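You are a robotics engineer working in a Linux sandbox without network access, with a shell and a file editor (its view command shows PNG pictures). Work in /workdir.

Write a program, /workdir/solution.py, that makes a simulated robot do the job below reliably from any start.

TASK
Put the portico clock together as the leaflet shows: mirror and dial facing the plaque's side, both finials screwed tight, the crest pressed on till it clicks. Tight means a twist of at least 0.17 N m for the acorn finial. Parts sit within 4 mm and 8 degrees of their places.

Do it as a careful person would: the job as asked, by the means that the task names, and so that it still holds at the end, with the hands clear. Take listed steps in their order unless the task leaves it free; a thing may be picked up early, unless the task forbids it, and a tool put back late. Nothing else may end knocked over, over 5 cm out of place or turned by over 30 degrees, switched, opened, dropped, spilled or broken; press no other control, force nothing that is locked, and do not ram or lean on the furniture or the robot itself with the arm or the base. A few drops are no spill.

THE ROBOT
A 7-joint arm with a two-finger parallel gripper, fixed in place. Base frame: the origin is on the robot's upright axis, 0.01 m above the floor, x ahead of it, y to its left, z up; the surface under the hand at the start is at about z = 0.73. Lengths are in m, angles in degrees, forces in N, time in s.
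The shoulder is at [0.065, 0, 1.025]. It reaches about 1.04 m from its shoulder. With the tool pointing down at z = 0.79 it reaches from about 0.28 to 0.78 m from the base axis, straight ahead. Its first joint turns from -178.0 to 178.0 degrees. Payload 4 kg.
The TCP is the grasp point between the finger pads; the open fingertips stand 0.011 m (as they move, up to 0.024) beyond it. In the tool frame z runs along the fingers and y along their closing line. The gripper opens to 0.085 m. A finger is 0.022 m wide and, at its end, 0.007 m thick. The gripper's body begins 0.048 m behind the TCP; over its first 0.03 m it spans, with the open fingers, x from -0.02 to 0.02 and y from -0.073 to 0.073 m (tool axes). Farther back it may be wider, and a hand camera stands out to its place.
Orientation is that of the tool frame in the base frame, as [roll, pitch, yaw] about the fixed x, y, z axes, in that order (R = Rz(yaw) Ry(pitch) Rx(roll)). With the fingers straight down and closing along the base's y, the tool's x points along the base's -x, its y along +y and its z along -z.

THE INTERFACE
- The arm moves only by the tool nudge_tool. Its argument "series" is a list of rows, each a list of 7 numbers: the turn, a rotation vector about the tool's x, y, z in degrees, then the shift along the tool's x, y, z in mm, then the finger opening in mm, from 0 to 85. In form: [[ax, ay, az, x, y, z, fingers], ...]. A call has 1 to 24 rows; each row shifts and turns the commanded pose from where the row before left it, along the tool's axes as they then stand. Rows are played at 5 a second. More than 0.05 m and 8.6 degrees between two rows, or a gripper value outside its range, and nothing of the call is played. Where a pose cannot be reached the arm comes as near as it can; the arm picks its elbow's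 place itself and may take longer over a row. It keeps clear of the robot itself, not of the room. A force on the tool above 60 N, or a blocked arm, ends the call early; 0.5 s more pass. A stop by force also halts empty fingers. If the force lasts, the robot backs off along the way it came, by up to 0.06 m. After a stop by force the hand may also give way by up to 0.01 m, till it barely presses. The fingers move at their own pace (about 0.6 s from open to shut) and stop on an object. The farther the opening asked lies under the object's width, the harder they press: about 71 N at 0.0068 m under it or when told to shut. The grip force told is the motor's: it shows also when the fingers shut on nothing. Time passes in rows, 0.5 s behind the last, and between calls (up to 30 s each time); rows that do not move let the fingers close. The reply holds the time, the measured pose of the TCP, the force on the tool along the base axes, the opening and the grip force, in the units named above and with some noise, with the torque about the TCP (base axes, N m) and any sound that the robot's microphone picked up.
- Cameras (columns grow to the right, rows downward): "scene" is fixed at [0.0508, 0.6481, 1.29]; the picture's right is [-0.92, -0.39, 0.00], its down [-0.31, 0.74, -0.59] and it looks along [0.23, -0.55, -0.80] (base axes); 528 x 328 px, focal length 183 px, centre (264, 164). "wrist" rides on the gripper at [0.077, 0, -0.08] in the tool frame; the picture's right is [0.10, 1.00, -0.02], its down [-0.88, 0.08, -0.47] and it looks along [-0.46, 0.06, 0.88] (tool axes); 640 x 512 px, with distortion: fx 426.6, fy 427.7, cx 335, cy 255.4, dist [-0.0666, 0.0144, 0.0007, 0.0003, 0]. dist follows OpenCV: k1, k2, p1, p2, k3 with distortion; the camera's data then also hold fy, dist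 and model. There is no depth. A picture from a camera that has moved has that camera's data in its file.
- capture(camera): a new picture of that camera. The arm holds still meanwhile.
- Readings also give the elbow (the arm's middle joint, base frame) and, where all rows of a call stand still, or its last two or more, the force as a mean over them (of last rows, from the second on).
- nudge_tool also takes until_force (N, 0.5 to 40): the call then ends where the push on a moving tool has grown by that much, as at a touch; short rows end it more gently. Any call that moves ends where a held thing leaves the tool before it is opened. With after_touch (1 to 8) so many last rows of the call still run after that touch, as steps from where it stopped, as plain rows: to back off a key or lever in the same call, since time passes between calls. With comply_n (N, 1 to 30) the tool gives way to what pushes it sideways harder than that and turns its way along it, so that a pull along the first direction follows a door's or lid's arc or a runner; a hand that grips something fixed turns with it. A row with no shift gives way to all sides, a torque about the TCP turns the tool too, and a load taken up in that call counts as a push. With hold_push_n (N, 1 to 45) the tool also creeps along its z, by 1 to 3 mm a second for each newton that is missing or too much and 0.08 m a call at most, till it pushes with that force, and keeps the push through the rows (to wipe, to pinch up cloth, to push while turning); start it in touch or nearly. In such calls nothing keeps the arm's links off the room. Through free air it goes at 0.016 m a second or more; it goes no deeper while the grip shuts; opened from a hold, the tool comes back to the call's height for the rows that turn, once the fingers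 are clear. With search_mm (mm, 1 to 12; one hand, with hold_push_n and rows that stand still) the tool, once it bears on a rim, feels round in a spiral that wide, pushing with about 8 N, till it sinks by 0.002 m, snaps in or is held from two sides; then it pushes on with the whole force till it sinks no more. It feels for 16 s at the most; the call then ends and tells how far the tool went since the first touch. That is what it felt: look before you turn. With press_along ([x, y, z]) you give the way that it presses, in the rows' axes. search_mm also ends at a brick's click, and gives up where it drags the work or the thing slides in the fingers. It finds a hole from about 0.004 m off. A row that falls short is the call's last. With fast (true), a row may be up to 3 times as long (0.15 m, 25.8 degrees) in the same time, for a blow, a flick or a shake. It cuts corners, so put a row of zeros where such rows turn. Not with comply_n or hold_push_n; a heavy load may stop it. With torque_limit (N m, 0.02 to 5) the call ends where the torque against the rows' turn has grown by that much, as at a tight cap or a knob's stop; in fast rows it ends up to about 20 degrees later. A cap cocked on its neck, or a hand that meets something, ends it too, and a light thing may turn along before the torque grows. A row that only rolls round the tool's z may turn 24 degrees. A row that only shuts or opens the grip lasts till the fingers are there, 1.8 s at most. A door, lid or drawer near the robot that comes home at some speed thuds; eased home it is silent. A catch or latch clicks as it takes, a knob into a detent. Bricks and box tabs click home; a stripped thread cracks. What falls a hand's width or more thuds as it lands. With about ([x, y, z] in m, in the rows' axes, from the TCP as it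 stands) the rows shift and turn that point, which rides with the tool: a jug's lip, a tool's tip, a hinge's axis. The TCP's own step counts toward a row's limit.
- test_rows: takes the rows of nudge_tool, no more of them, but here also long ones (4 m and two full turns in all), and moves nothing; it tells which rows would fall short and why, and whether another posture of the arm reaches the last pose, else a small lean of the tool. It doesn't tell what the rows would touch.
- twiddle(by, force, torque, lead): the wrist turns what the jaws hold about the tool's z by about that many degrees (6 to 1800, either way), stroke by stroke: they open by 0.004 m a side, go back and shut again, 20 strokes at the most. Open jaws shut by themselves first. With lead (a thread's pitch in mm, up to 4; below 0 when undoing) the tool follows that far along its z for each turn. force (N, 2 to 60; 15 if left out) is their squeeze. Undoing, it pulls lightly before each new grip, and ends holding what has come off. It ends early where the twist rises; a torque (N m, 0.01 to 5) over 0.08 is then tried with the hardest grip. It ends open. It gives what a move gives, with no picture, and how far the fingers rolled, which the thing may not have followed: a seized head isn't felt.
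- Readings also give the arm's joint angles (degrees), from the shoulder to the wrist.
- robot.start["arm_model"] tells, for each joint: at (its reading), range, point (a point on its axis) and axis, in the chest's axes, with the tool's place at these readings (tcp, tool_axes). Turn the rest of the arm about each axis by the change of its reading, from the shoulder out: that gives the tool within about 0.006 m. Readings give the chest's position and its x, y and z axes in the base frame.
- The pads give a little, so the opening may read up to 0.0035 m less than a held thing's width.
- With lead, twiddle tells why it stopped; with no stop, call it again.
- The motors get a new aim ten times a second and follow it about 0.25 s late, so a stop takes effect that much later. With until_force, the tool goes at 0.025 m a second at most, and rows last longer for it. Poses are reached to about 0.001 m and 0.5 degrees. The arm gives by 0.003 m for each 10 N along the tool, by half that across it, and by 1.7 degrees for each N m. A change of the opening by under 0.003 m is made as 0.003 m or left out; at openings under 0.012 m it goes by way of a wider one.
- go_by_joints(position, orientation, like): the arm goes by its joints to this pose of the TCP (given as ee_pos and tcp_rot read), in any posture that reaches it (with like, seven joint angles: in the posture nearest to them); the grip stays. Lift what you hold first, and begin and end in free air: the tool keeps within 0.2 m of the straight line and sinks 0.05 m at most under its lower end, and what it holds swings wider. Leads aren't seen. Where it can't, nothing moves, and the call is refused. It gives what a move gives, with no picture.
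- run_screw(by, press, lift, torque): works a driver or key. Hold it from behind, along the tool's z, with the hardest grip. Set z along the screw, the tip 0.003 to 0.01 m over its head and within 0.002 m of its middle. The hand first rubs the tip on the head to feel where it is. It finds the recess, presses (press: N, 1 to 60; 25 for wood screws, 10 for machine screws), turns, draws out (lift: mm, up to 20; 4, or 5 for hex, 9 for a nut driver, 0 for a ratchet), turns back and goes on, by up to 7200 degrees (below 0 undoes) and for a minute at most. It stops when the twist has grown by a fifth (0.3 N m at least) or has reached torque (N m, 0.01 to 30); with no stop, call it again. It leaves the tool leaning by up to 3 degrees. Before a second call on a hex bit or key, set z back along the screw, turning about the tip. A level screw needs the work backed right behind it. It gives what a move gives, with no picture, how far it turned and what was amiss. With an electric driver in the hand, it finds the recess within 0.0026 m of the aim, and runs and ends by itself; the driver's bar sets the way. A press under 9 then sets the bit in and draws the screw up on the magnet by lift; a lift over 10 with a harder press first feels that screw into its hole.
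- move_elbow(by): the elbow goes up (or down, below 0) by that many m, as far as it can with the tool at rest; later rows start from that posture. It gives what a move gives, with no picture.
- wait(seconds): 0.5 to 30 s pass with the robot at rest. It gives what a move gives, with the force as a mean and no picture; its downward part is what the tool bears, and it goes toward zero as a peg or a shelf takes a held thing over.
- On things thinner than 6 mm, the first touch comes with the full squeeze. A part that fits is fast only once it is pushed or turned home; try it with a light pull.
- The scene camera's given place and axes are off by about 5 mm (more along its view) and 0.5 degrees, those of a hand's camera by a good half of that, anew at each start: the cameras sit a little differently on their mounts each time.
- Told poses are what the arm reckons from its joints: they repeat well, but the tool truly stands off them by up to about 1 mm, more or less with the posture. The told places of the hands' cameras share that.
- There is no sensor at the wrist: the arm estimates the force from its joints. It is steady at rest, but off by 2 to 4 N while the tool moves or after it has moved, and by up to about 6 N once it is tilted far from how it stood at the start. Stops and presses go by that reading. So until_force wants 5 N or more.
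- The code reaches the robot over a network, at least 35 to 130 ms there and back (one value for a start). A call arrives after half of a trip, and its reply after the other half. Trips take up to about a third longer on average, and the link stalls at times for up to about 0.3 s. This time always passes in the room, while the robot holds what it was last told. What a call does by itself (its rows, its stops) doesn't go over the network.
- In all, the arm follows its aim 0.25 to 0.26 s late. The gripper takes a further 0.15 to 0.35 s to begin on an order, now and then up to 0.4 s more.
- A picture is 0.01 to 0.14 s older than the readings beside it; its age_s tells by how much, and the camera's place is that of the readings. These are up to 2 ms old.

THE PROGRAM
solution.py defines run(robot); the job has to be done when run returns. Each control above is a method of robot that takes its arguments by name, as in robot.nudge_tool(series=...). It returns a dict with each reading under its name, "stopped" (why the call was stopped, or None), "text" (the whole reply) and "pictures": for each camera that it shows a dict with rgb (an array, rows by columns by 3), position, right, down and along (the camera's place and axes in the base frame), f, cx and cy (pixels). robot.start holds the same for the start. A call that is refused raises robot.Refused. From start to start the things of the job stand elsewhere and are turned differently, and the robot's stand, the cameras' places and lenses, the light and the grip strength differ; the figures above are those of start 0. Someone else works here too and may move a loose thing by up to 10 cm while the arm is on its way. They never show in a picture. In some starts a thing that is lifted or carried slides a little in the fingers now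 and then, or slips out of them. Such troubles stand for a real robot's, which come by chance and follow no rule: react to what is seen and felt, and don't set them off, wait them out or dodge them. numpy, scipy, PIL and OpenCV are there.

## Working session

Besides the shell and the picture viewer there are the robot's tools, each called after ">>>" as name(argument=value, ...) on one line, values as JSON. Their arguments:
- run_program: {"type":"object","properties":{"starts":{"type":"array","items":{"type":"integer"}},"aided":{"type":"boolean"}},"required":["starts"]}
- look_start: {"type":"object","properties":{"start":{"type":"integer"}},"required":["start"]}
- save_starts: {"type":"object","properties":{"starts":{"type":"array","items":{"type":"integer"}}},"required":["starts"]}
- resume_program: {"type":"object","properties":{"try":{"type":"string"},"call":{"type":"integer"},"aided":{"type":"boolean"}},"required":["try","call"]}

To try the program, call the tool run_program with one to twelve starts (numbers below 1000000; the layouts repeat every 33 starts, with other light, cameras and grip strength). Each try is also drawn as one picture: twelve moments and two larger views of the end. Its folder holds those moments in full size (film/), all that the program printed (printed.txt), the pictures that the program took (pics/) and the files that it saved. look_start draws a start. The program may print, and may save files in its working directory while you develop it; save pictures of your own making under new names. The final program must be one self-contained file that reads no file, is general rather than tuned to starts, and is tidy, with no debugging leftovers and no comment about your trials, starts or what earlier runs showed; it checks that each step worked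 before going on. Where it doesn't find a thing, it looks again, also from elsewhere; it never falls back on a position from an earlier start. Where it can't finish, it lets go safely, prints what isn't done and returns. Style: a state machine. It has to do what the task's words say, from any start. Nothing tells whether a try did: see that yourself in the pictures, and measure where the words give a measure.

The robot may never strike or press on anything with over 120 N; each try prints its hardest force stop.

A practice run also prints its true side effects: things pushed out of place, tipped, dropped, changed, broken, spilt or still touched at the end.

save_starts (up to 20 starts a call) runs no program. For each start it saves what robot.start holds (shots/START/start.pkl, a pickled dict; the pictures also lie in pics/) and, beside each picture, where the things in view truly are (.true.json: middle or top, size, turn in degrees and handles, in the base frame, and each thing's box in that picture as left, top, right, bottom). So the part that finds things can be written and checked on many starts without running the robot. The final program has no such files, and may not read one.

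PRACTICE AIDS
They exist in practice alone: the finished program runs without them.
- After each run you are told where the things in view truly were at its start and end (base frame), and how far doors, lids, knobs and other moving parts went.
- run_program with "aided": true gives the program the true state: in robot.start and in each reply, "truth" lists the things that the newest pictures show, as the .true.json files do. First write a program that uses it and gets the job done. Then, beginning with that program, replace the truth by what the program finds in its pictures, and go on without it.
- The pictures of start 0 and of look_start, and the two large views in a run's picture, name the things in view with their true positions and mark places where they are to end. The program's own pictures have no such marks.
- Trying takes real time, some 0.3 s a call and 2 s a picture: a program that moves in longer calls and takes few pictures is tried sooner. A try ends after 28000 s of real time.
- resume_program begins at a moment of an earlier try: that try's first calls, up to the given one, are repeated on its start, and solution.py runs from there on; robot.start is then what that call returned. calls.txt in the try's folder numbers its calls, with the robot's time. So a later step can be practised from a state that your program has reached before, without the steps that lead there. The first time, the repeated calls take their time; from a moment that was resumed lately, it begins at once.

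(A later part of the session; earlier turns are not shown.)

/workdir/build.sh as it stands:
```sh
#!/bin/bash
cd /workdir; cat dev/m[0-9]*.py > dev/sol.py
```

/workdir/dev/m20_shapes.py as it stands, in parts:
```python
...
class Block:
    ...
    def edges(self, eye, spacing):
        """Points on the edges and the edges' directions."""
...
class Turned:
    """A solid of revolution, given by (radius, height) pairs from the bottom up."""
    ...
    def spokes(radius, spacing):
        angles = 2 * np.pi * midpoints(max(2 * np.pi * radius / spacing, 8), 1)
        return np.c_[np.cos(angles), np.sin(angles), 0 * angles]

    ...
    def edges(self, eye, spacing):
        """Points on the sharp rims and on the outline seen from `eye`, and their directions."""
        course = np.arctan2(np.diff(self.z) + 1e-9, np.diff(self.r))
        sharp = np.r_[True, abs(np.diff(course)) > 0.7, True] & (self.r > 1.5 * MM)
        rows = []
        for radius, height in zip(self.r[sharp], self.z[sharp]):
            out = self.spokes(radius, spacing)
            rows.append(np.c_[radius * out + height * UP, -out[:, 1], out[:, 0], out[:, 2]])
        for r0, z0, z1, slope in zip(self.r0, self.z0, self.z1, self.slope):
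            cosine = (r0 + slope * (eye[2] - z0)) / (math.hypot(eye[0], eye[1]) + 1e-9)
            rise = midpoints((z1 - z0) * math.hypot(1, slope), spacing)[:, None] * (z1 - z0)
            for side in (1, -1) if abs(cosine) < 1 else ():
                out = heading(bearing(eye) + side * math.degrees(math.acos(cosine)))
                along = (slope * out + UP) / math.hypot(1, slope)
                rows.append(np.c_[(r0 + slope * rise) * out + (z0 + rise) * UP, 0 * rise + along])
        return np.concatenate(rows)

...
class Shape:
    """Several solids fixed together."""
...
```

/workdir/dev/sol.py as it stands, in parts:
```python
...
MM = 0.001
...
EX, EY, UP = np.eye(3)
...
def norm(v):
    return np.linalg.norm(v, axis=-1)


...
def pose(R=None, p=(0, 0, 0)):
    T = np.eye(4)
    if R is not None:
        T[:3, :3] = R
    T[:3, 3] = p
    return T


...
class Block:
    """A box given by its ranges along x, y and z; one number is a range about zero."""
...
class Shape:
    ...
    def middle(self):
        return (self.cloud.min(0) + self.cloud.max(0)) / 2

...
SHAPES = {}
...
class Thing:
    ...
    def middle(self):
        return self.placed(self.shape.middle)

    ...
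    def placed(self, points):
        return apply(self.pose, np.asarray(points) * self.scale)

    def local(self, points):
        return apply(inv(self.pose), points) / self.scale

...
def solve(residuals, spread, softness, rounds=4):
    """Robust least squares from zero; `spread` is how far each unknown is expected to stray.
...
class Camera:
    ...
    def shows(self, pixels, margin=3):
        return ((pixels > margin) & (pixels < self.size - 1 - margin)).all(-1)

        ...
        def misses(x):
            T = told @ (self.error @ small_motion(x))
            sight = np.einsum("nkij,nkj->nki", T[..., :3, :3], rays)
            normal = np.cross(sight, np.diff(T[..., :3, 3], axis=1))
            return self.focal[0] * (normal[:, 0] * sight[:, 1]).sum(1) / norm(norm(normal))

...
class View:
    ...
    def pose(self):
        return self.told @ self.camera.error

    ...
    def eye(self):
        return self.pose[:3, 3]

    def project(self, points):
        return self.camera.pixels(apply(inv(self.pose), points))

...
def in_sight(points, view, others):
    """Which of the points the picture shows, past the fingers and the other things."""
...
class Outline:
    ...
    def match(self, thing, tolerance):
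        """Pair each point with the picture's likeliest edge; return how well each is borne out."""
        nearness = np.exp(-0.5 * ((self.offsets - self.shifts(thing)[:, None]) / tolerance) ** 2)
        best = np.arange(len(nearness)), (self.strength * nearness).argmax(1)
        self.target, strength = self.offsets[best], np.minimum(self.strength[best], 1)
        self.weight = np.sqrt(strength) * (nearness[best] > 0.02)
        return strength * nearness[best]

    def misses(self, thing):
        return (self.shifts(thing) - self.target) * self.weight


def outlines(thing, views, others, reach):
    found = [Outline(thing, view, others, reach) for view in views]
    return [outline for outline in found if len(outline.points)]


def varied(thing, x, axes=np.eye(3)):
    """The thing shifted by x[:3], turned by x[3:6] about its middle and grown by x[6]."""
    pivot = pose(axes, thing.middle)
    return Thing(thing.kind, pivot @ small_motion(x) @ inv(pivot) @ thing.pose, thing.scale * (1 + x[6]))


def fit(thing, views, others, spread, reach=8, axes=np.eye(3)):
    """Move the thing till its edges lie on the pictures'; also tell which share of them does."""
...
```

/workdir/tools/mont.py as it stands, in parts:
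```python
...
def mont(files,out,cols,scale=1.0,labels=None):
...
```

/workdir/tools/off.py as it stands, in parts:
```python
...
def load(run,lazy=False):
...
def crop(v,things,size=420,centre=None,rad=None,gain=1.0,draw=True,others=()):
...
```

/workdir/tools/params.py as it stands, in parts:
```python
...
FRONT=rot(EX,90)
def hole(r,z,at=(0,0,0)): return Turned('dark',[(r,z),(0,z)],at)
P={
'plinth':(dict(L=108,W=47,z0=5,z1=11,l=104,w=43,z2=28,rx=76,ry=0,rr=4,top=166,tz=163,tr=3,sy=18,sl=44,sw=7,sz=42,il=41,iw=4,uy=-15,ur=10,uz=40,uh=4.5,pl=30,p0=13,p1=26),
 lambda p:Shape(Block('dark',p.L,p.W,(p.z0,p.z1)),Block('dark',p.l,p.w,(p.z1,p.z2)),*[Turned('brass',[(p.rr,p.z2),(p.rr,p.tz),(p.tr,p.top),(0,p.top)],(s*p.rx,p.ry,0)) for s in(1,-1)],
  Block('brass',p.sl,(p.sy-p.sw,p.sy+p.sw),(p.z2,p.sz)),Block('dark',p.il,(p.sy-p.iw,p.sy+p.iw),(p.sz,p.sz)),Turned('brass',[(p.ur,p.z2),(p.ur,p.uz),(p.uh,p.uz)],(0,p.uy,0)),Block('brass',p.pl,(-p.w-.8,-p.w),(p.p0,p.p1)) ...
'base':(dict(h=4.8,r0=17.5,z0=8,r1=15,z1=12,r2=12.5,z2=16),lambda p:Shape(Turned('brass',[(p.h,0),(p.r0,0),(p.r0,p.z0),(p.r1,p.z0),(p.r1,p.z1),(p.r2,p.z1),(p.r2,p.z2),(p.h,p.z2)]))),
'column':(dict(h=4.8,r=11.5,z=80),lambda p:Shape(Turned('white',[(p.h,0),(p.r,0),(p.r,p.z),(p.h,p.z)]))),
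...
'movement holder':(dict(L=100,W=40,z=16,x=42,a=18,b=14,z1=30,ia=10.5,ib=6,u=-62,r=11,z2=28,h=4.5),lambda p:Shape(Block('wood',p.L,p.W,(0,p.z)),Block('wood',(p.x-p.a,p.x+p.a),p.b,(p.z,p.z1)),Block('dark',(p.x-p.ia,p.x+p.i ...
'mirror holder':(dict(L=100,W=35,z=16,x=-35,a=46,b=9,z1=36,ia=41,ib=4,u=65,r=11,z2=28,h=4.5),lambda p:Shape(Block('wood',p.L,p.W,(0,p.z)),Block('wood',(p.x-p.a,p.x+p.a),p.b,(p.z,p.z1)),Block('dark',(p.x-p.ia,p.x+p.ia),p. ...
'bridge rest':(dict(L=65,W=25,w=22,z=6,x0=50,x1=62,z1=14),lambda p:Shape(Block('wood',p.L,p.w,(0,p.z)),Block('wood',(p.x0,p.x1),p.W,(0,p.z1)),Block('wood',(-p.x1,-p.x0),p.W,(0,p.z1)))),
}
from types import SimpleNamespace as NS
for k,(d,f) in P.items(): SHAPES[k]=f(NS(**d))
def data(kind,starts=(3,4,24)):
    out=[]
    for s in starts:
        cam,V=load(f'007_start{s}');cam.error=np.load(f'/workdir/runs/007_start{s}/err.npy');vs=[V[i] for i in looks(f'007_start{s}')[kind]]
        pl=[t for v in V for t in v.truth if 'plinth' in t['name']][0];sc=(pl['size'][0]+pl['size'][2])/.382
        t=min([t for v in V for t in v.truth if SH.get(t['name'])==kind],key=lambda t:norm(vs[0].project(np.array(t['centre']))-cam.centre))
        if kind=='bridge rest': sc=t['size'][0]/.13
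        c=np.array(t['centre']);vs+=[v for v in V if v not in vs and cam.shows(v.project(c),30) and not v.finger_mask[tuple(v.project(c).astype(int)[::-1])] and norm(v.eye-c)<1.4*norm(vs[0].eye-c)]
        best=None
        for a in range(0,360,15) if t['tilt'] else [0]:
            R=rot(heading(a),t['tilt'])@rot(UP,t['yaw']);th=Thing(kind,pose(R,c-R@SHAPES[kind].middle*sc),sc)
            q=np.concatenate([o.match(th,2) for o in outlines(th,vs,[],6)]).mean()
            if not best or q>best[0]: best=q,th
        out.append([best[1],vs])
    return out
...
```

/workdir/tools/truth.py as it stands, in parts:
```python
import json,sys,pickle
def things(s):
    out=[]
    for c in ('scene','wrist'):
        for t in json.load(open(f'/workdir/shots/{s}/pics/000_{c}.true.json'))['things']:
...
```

View /workdir/view/a.png

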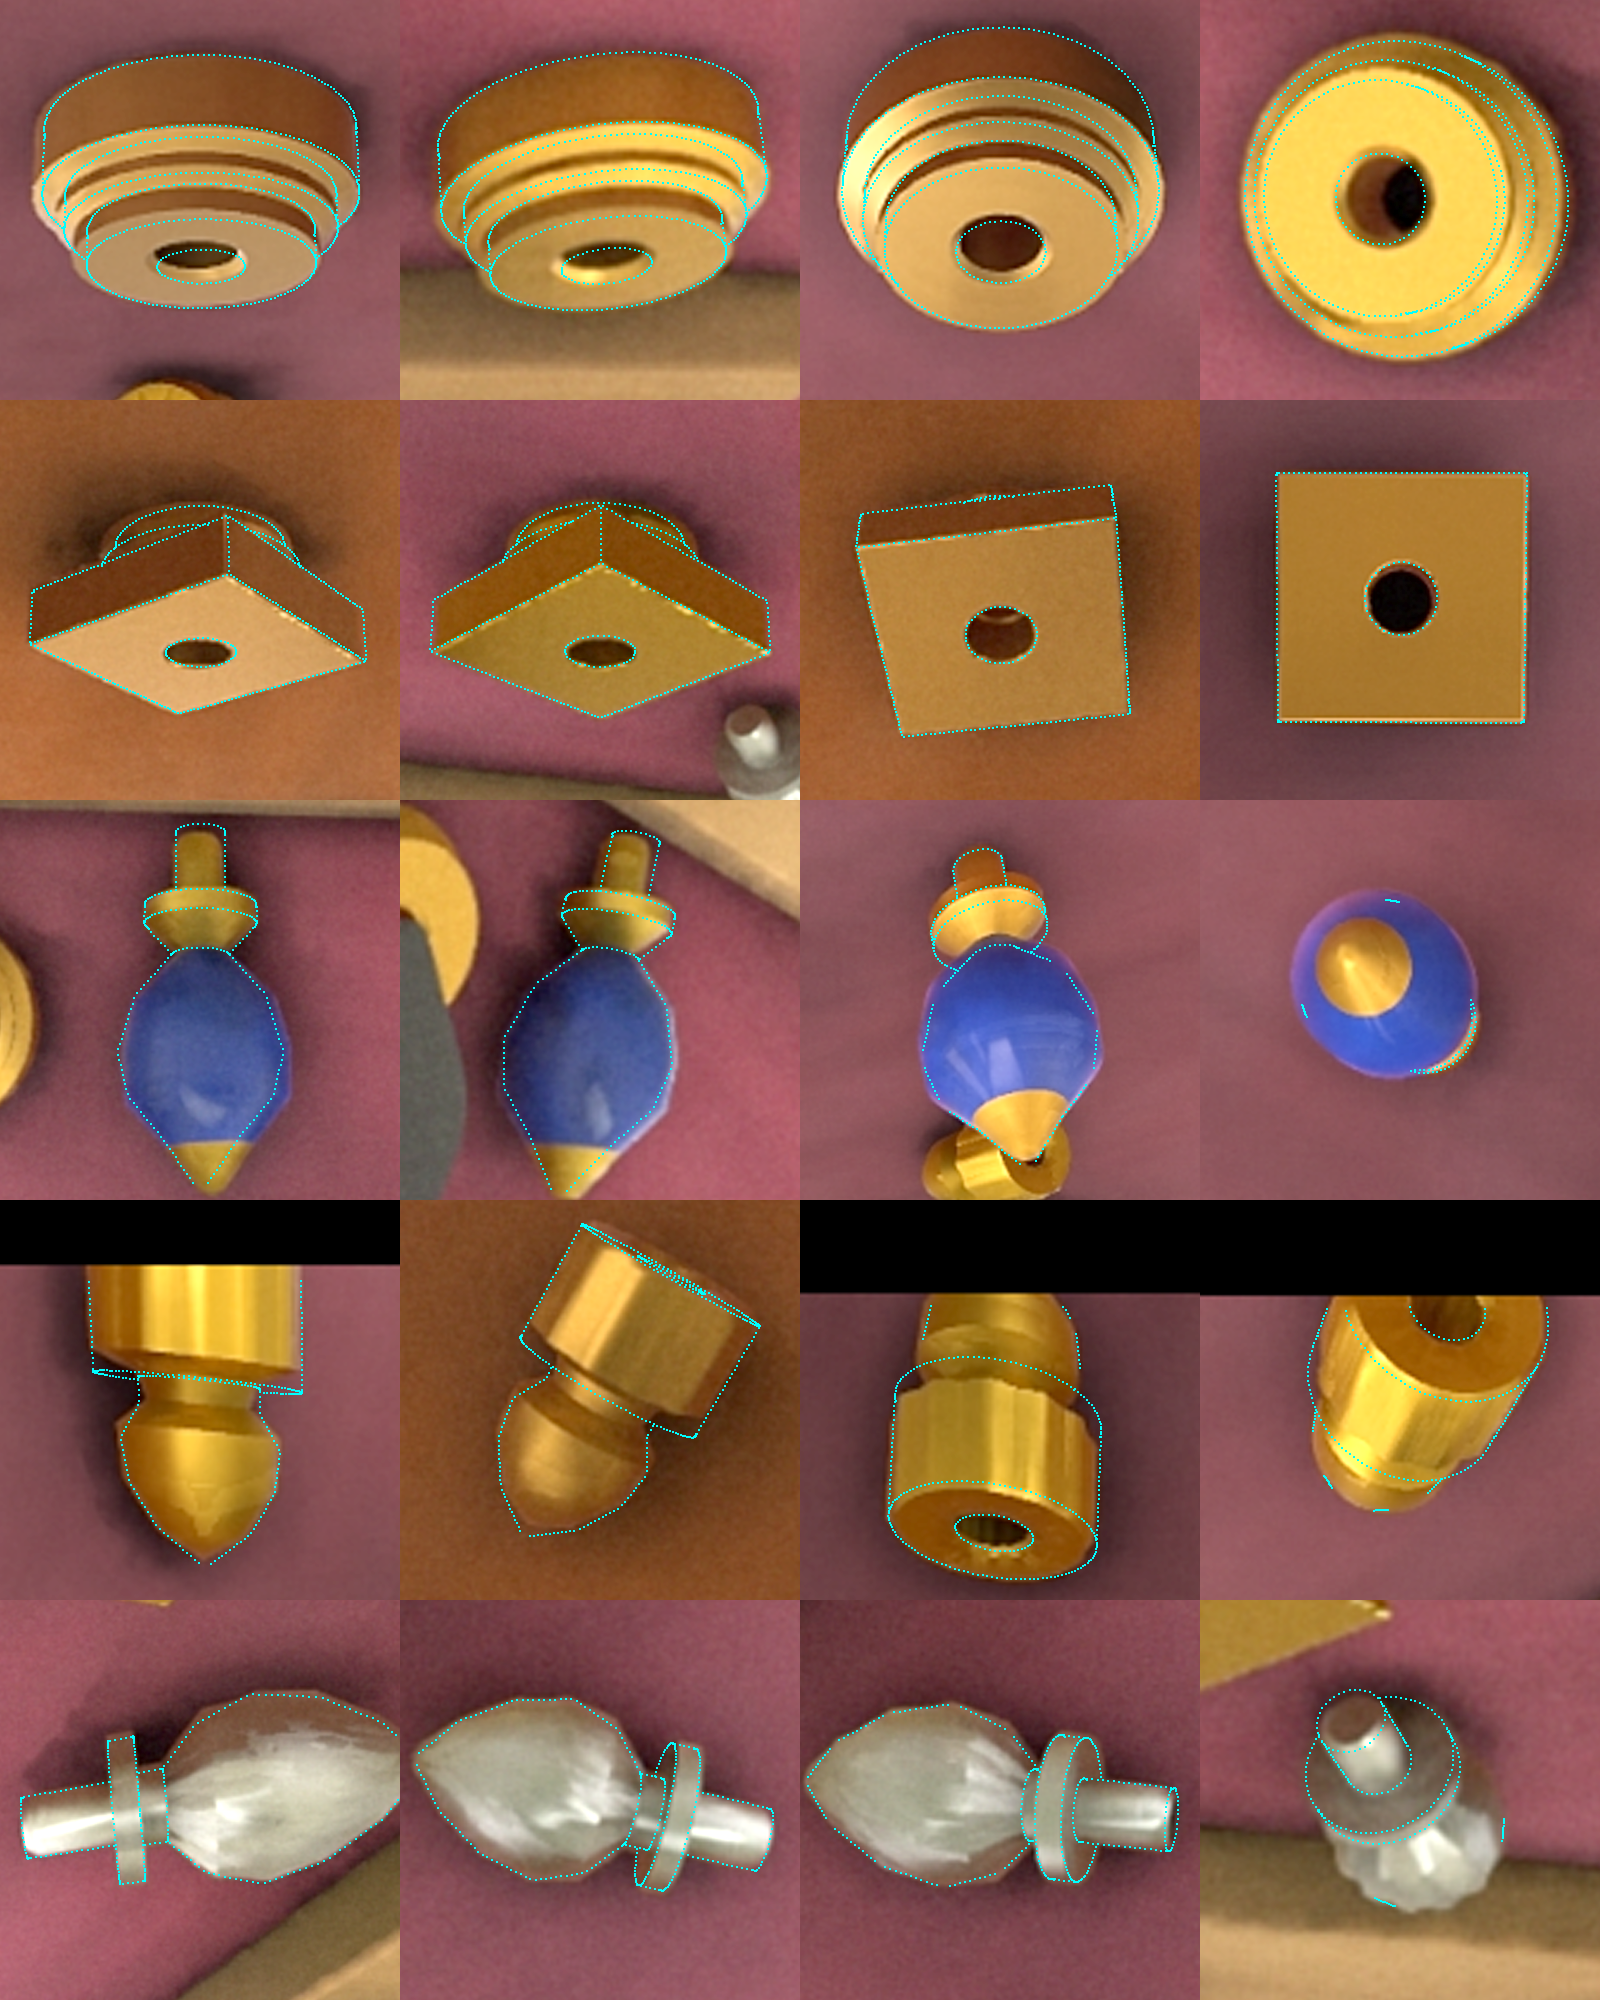

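```bash
cd /workdir; python3 - <<'E'
s=open('dev/m20_shapes.py').read()
old=s[s.index("        course = np.arctan2"):s.index("        for r0, z0, z1, slope in zip")]
new='''        dr, dz = np.diff(self.r), np.diff(self.z)
        sharp = np.r_[True, abs(np.diff(np.arctan2(dz + 1e-9, dr))) > 0.7, True]
        rows = []
        for i in np.flatnonzero(self.r > 1.5 * MM):
            out = self.spokes(self.r[i], spacing)
            if not sharp[i]:
                facing = np.outer(dz[i - 1:i + 1], out @ eye - self.r[i]).T - dr[i - 1:i + 1] * (eye[2] - self.z[i])
                out = out[facing.prod(1) < 0]
            rows.append(np.c_[self.r[i] * out + self.z[i] * UP, -out[:, 1], out[:, 0], out[:, 2]])
'''
open('dev/m20_shapes.py','w').write(s.replace(old,new))
s=open('tools/params.py').read()
import re
def rep(kind,txt):
    global s
    s=re.sub(r"\n'%s':\(dict.*"%kind,lambda m:"\n'%s':"%kind+txt,s)
rep('base',"(dict(h=4.8,r0=18,z0=8,r1=15,za=10,z1=11.5,r2=13,zb=13.5,z2=16),lambda p:Shape(Turned('brass',[(p.h,0),(p.r0,0),(p.r0,p.z0),(p.r1,p.za),(p.r1,p.z1),(p.r2,p.zb),(p.r2,p.z2),(p.h,p.z2)]))),")
rep('urn',"(dict(r0=4,z0=11,r1=9,z1=14,r2=5,z2=20,r3=10.5,r4=13.2,r5=13,r6=6.5,z6=49,z7=57),lambda p:Shape(Turned('brass',[(0,0),(p.r0,0),(p.r0,p.z0),(p.r1,p.z0),(p.r1,p.z1),(p.r2,p.z2)]),Turned('blue',[(p.r2,p.z2),(p.r3,27),(p.r4,35),(p.r5,41),(p.r6,p.z6)]),Turned('brass',[(p.r6,p.z6),(1,p.z7)]))),")
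rep('finial',"(dict(h=4.5,r0=11.7,z0=14,r1=6.5,z1=18,r2=9.3,z2=22,r3=8.5,r4=5.5,z=36),lambda p:Shape(Turned('brass',[(p.h,0),(p.r0,0),(p.r0,p.z0),(p.r1,p.z0),(p.r1,p.z1),(p.r2,p.z2),(p.r3,27),(p.r4,32),(0.5,p.z)]))),")
s=s.replace("for k,(d,f) in P.items(): SHAPES","import json\nif os.path.exists('/workdir/tools/dims.json'):\n    for k,d in json.load(open('/workdir/tools/dims.json')).items(): P[k][0].update({a:b for a,b in d.items() if a in P[k][0]})\nfor k,(d,f) in P.items(): SHAPES")
open('tools/params.py','w').write(s)
E
./build.sh; cat > tools/dimfit.py <<'E'
from params import *
out=json.load(open('/workdir/tools/dims.json')) if os.path.exists('/workdir/tools/dims.json') else {}
for kind in sys.argv[1:]:
    D=data(kind);d,f=P[kind];d0=dict(d);keys=list(d)
    for tol in (2.5,2,1.5,1.5,1,1,.8,.8):
        J=[];r=[];S=[f(NS(**{**d,k:d[k]+.01})) for k in keys];nv=sum(len(v) for _,v in D);iv=0
        for i,(th,vs) in enumerate(D):
            for o in outlines(th,vs,[],5):
                o.match(th,tol);r0=o.misses(th);P0=o.points;j=np.zeros((len(r0),len(keys)+7*len(D)+2*nv))
                for a,s in enumerate(S):
                    q=s.edges(th.local(o.view.eye),4*norm(o.view.eye-th.middle)/o.view.camera.focal[0])[0];dist,ix=cKDTree(q).query(P0)
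                    o.points=np.where(dist[:,None]<4e-5,q[ix],P0);j[:,a]=(o.misses(th)-r0)/.01
                o.points=P0
                for a in range(7): j[:,len(keys)+7*i+a]=(o.misses(varied(th,np.eye(7)[a]*1e-6))-r0)/1e-6
                b=len(keys)+7*len(D)+2*iv;iv+=1;j[:,b:b+2]=o.normals*o.weight[:,None]
                J.append(j);r.append(r0)
        J=np.concatenate(J);r=np.concatenate(r);w=1/(1+(r/tol/1.3)**2)**2
        sp=np.r_[[1.]*len(keys),np.concatenate([[.003,.003,.003 if t.pose[2,2]<.999 else .0002]+[.03 if t.pose[2,2]<.999 else 1e-6]*2+[.02,.0005] for t,_ in D]),[.3]*2*nv]
        x=-np.linalg.solve(J.T*w@J+np.diag(sp**-2),J.T*w@r)
        for a,k in enumerate(keys): d[k]+=x[a]
        for i in range(len(D)): D[i][0]=varied(D[i][0],x[len(keys)+7*i:][:7])
        SHAPES[kind]=f(NS(**d))
    out[kind]={k:round(float(v),2) for k,v in d.items()};print(kind,' '.join(f'{k}={v:.1f}' for k,v in d.items()),[(round(fit(t,v,[],[.001]*3+[0]*4,3)[1],2),round(float(t.pose[2,3])*1e3,1),round(float(t.scale),3)) for t,v in D])
json.dump(out,open('/workdir/tools/dims.json','w'))
E
python3 tools/dimfit.py base capital urn finial crest column;  python3 tools/params.py 3 620 plinth bridge drum >/dev/null
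```

```text
base h=5.5 r0=18.0 z0=8.0 r1=15.5 za=9.6 z1=9.7 r2=13.5 zb=12.2 z2=15.0 [(0.56, 748.3, 0.927), (0.63, 738.2, 1.04), (0.69, 737.9, 0.974)]
capital h=4.6 r0=12.9 z0=5.3 r1=14.7 z1=7.6 a=16.4 z2=16.1 [(0.46, 746.9, 0.925), (0.7, 736.5, 1.042), (0.62, 736.4, 0.973)]
urn r0=4.0 z0=9.7 r1=8.9 z1=12.6 r2=4.5 z2=18.1 r3=12.0 r4=13.3 r5=13.1 r6=7.0 z6=48.6 z7=56.7 [(0.66, 748.6, 0.924), (0.48, 744.7, 1.041), (0.78, 738.2, 0.976)]
finial h=4.6 r0=11.7 z0=13.5 r1=6.3 z1=17.8 r2=9.6 z2=20.9 r3=8.9 r4=5.6 z=35.9 [(0.53, 760.3, 0.924), (0.35, 751.8, 1.042), (0.57, 750.3, 0.973)]
crest r0=3.8 z0=10.4 r1=9.5 z1=13.5 r2=5.1 z2=16.5 r3=10.0 r4=11.4 r5=9.5 r6=5.4 z=44.4 [(0.62, 769.1, 0.924), (0.61, 745.4, 1.041), (0.69, 744.8, 0.974)]
column h=4.4 r=12.0 z=78.3 [(0.76, 748.1, 0.924), (0.79, 737.8, 1.044), (0.86, 737.8, 0.972)]
```

View /workdir/view/a.png

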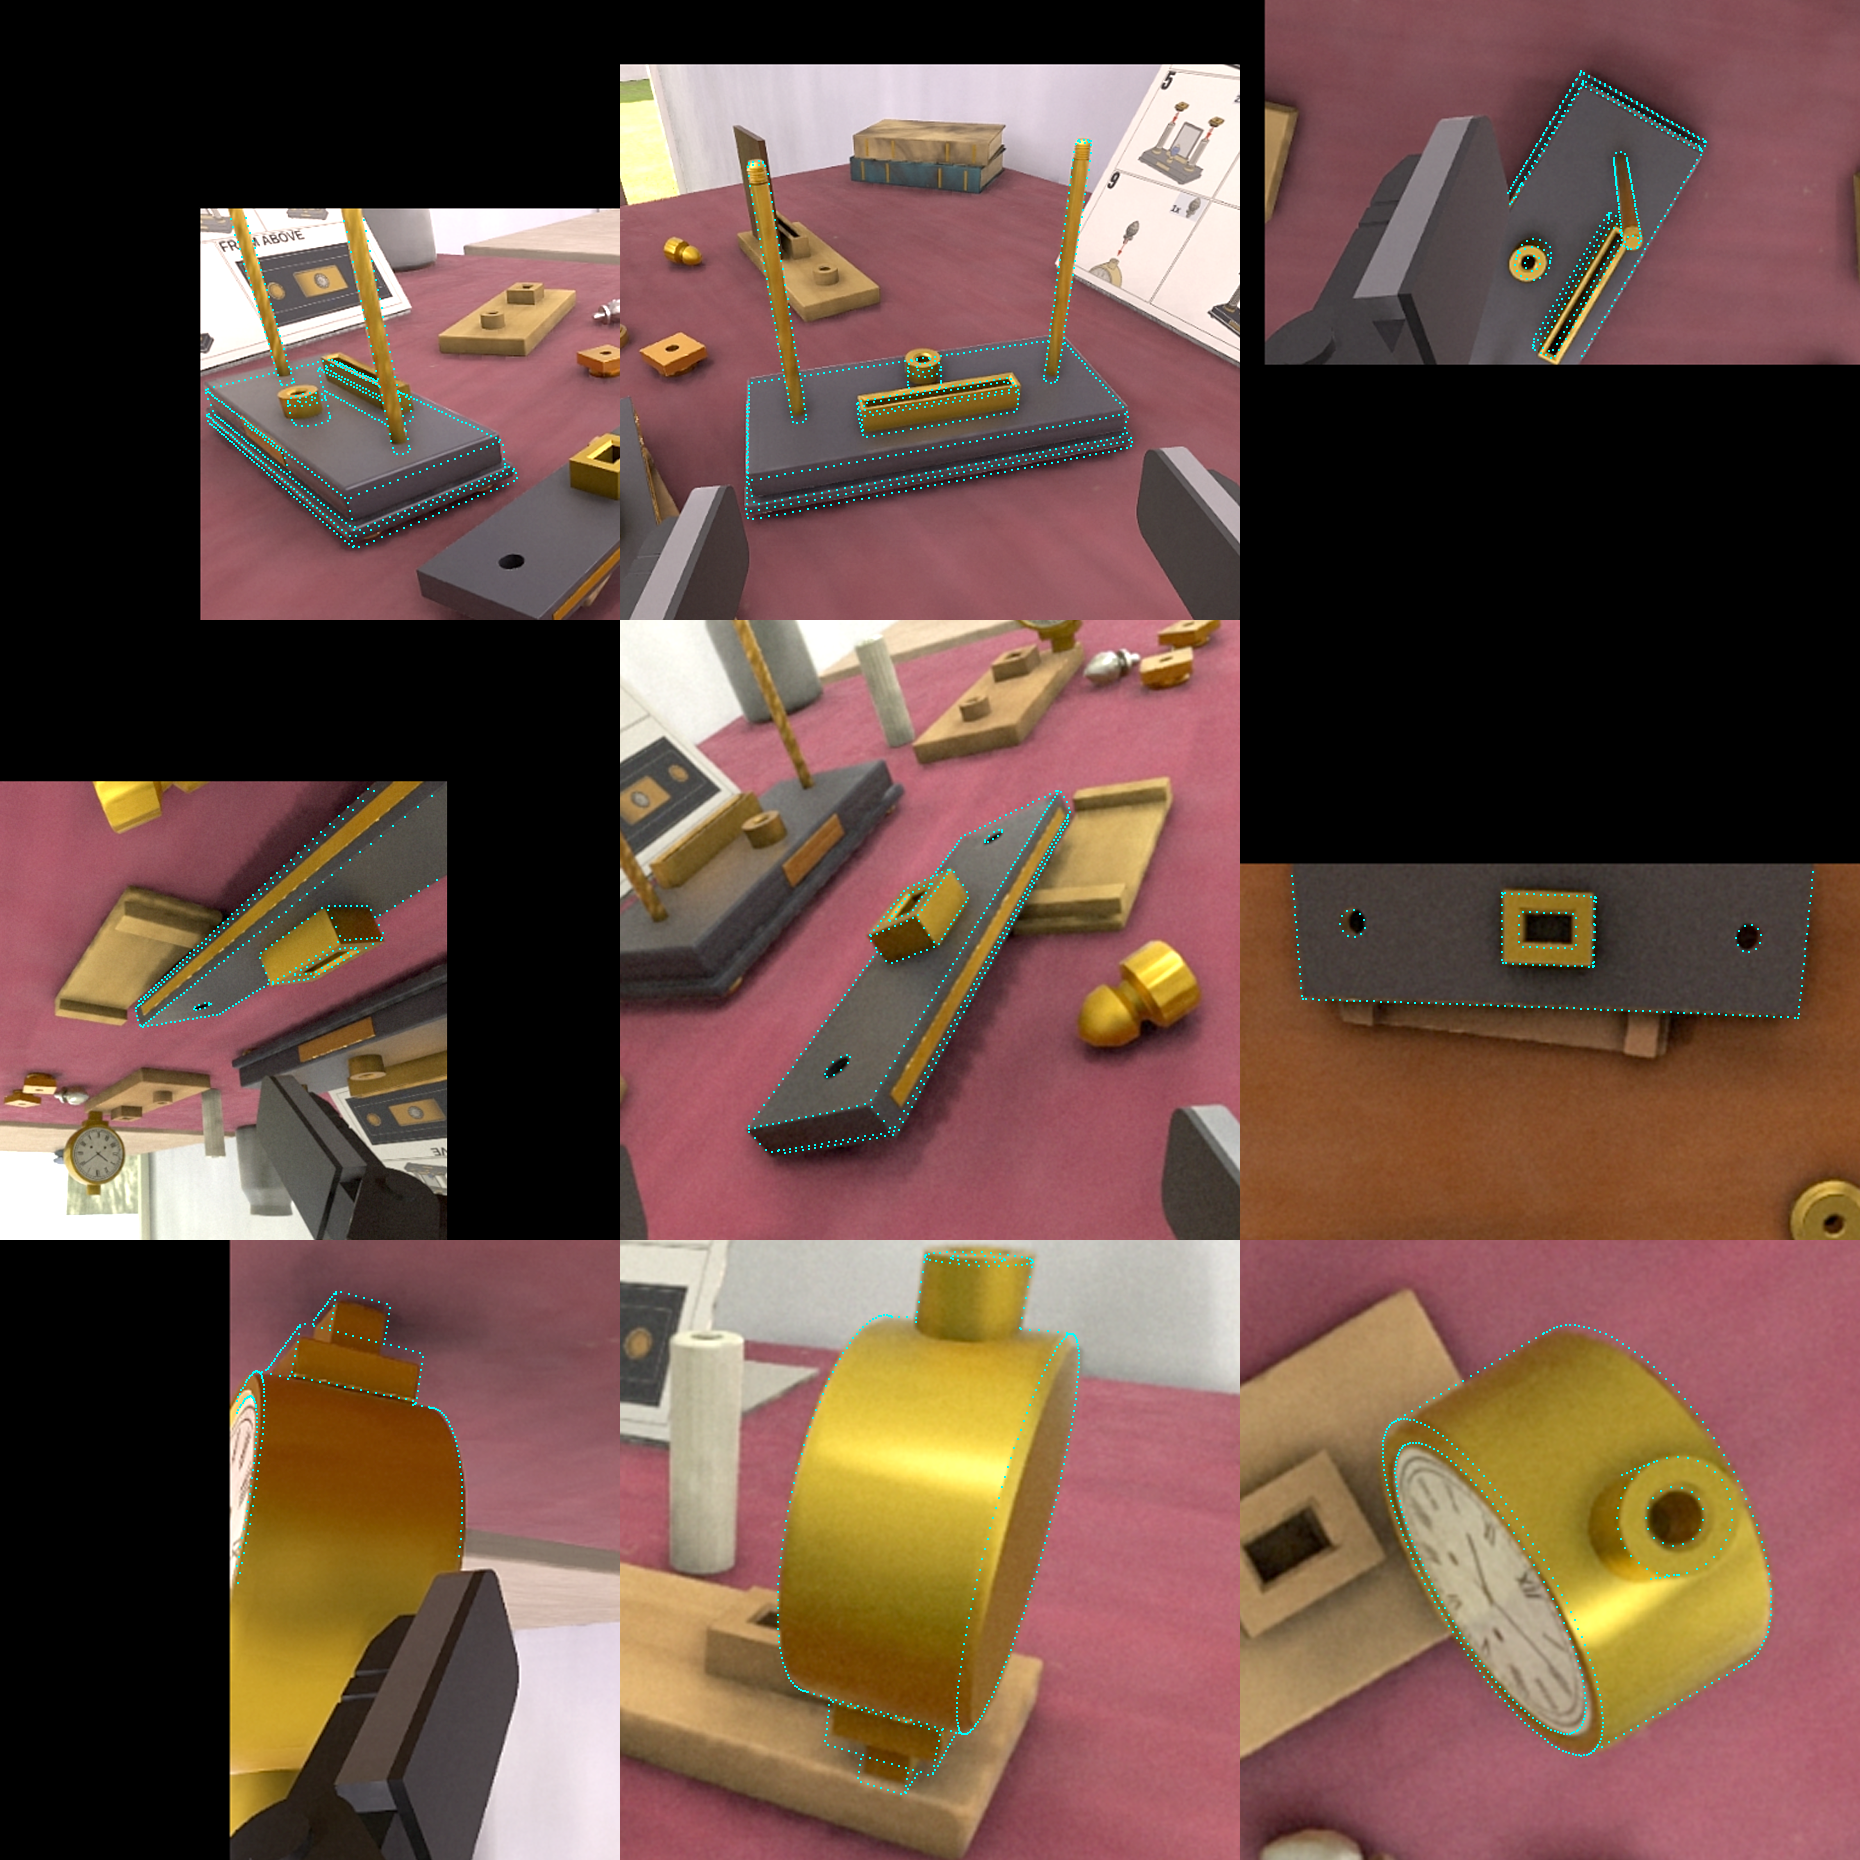

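```bash
cd /workdir; python3 - <<'E'
import re,json
s=open('tools/params.py').read()
def rep(kind,txt):
    global s
    s=re.sub(r"\n'%s':\(dict.*"%kind,lambda m:"\n'%s':"%kind+txt,s)
rep('base',"(dict(h=5.3,r0=18,z0=8.7,r1=15.5,za=10.5,z1=11.5,r2=13.3,zb=13.2,z2=16),lambda p:Shape(Turned('brass',[(p.h,0),(p.r0,0),(p.r0,p.z0),(p.r1,p.za),(p.r1,p.z1),(p.r2,p.zb),(p.r2,p.z2),(p.h,p.z2)]))),")
rep('bridge',"(dict(l=93,z0=3.5,za=10.5,L=98,W=27,z1=14,rx=76,h=4.8,a=17,b=13,z2=27,ia=10,ib=6),lambda p:Shape(Block('dark',p.L,p.W,(0,p.z1)),Block('brass',p.l,(p.W,p.W+.8),(p.z0,p.za)),Block('brass',p.l,(-p.W-.8,-p.W),(p.z0,p.za)),hole(p.h,p.z1,(p.rx,0,0)),hole(p.h,p.z1,(-p.rx,0,0)),Block('brass',p.a,p.b,(p.z1,p.z2)),Block('dark',p.ia,p.ib,(p.z2,p.z2)))),")
rep('column',"(dict(h=4.5,r=12,c=11,z=80),lambda p:Shape(Turned('white',[(p.h,0),(p.c,0),(p.r,1.5),(p.r,p.z-1.5),(p.c,p.z),(p.h,p.z)]))),")
rep('drum',"(dict(a=9,b=5,z0=12,A=15,B=11,z1=23,R=38,t=17,t2=17,c=58,d=34,e=18,r=9,z=107,h=4.5),lambda p:Shape(Block('brass',p.a,p.b,(0,p.z0)),Block('brass',p.A,p.B,(p.z0,p.z1)),Turned('brass',[(0,-p.t2),(p.R,-p.t2),(p.R,p.t),(p.d,p.e)],(0,0,p.c),FRONT),Turned('brass',[(p.r,94.5),(p.r,p.z),(p.h,p.z)]))),")
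s=s.replace("z2=28,rx=76","z2=30,rx=76").replace("sy=18,sl=44,sw=7,sz=42","sy=22,sl=44,sw=6.5,sz=44").replace("uy=-15,ur=10,uz=40","uy=-18,ur=10,uz=42")
s=s.replace("        best=None\n","        if not t['tilt'] and abs(t['foot_top_z'][0]-pl['foot_top_z'][0])<.002: c[2]={3:.7475,4:.7371,24:.7369}[s]+SHAPES[kind].middle[2]*sc\n        best=None\n")
open('tools/params.py','w').write(s)
d=json.load(open('tools/dims.json'));[d.pop(k) for k in('base','column','capital')];json.dump(d,open('tools/dims.json','w'))
E
sed -i 's/else .0002\]/else .000005]/; s/\[.02,.0005\]/[.02,.00005]/' tools/dimfit.py
python3 tools/dimfit.py base capital column urn plinth bridge drum mirror;  python3 tools/params.py 3 420 mirror 'mirror holder' 'movement holder' 'bridge rest' >/dev/null
```

```text
base h=5.5 r0=18.0 z0=9.0 r1=15.5 za=10.6 z1=12.0 r2=13.5 zb=13.6 z2=16.0 [(0.59, 747.5, 0.924), (0.63, 737.1, 1.042), (0.69, 736.9, 0.974)]
capital h=4.6 r0=12.0 z0=4.9 r1=14.9 z1=7.0 a=16.4 z2=15.5 [(0.44, 747.5, 0.924), (0.7, 737.1, 1.042), (0.62, 736.9, 0.974)]
column h=4.6 r=12.0 c=11.1 z=80.1 [(0.69, 747.5, 0.924), (0.74, 737.1, 1.042), (0.8, 736.9, 0.974)]
urn r0=3.8 z0=10.8 r1=9.0 z1=13.8 r2=3.9 z2=18.9 r3=11.5 r4=13.3 r5=13.2 r6=7.0 z6=49.8 z7=58.2 [(0.72, 747.5, 0.924), (0.48, 743.8, 1.042), (0.77, 736.9, 0.974)]
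plinth L=107.1 W=46.1 z0=5.7 z1=11.2 l=103.4 w=43.0 z2=31.0 rx=76.0 ry=0.1 rr=3.8 top=165.9 tz=163.7 tr=3.0 sy=21.2 sl=43.5 sw=6.2 sz=45.8 il=40.4 iw=3.1 uy=-17.8 ur=10.3 uz=43.8 uh=4.3 pl=30.0 p0=13.0 p1=27.6 [(0.66, 747.5, 0.924), (0.63, 737.1, 1.042), (0.7, 736.9, 0.974)]
bridge l=89.9 z0=3.7 za=12.3 L=98.0 W=27.7 z1=12.5 rx=76.0 h=4.7 a=16.4 b=12.3 z2=26.7 ia=9.2 ib=6.7 [(0.65, 761.5, 0.924), (0.64, 745.4, 1.042), (0.7, 750.8, 0.973)]
drum a=9.0 b=4.7 z0=13.4 A=15.7 B=11.8 z1=21.6 R=37.4 t=17.8 t2=17.1 c=57.0 d=33.1 e=17.4 r=9.2 z=107.0 h=4.2 [(0.41, 747.5, 0.924), (0.53, 753.3, 1.042), (0.53, 736.9, 0.974)]
mirror a=40.0 t=3.0 z=107.8 [(0.61, 762.1, 0.924), (0.62, 753.7, 1.042), (0.72, 752.4, 0.974)]
```

View /workdir/view/a.png

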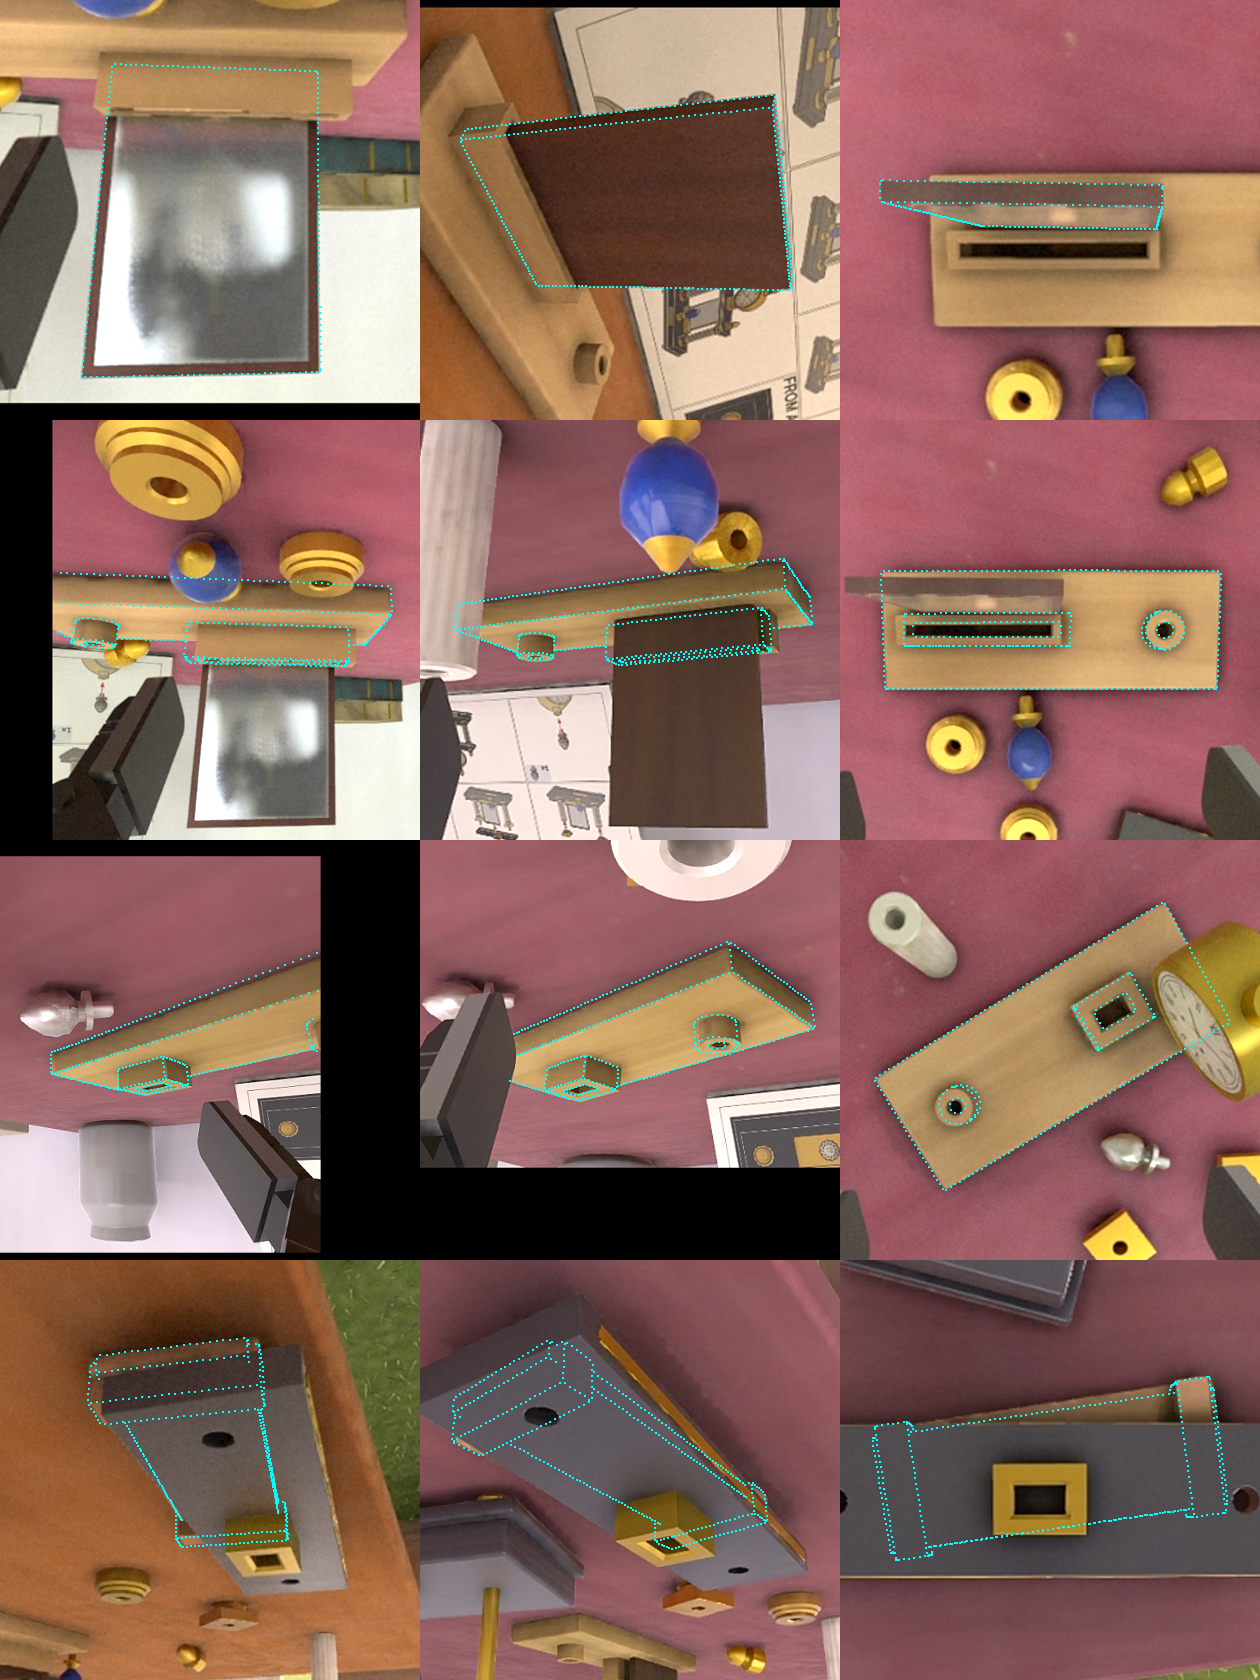

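```bash
cd /workdir; sed -i "s/x=-35,a=46,b=9,z1=36,ia=41,ib=4/x=-42,a=45,b=8,z1=36,ia=40.5,ib=3.3/; s/L=65,W=25,w=22,z=6,x0=50,x1=62/L=65,W=25,w=24,z=6,x0=48,x1=60/" tools/params.py; python3 tools/dimfit.py 'mirror holder' 'movement holder' 'bridge rest' finial crest; python3 - <<'E'
import sys;sys.path.insert(0,'tools')
from params import *
ims=[]
D=data('bridge rest',(4,));th,vs=D[0];th=fit(th,vs,[],[.002,.002,0,0,0,.02,0])[0];ims+=[crop(v,[th],380) for v in vs[:2]]
for th,vs in data('plinth',(4,24)):
    th=fit(th,vs,[],[.002,.002,.001,0,0,.02,0])[0]
    c=[(norm(v.eye-p),i,j) for j,p in enumerate(th.placed([[.076,0,.16],[-.076,0,.16]])) for i,v in enumerate(vs) if in_sight(p[None],v,[])[0] and v.camera.shows(v.project(p),25)]
    _,i,j=min(c);ims.append(crop(vs[i],[th],380,th.placed([.076*(1-2*j),0,.16]),.012))
th,vs=data('drum',(24,))[0];th=fit(th,vs,[],[.002,.002,.001,0,0,.02,0])[0];ims+=[crop(v,[th],380,th.placed([0,0,.015]),.03,1.3) for v in vs[:2]]
th,vs=data('bridge',(4,))[0];th=fit(th,vs,[],[.002,.002,.001,0.02,0.02,.02,0])[0];ims+=[crop(vs[0],[th],380,th.placed([-.07,0,.01]),.04,1.3),crop(vs[4],[th],380,th.placed([0,0,.02]),.03,1.3)]
mont(ims,'view/a.png',4)
E
```

```text
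mirror holder L=99.9 W=34.9 z=14.4 x=-41.0 a=44.6 b=8.3 z1=34.7 ia=40.1 ib=3.2 u=65.2 r=10.6 z2=26.9 h=4.4 [(0.54, 747.5, 0.924), (0.58, 737.1, 1.042), (0.53, 736.9, 0.974)]
movement holder L=100.0 W=39.9 z=14.3 x=40.3 a=18.7 b=14.6 z1=28.8 ia=9.7 ib=5.4 u=-65.1 r=10.6 z2=26.8 h=4.5 [(0.63, 747.5, 0.924), (0.57, 737.1, 1.042), (0.64, 736.9, 0.974)]
bridge rest L=64.9 W=24.7 w=24.7 z=4.4 x0=49.2 x1=60.8 z1=14.0 [(0.25, 747.5, 0.977), (0.58, 737.1, 0.931), (0.22, 736.9, 1.015)]
finial h=4.6 r0=11.7 z0=12.9 r1=6.1 z1=17.8 r2=9.6 z2=20.8 r3=8.9 r4=5.6 z=36.0 [(0.55, 760.4, 0.924), (0.35, 748.8, 1.042), (0.63, 750.4, 0.974)]
crest r0=3.8 z0=10.4 r1=9.5 z1=13.5 r2=5.0 z2=16.4 r3=10.0 r4=11.4 r5=9.5 r6=5.4 z=44.4 [(0.62, 769.1, 0.924), (0.62, 745.4, 1.042), (0.7, 744.8, 0.974)]
```

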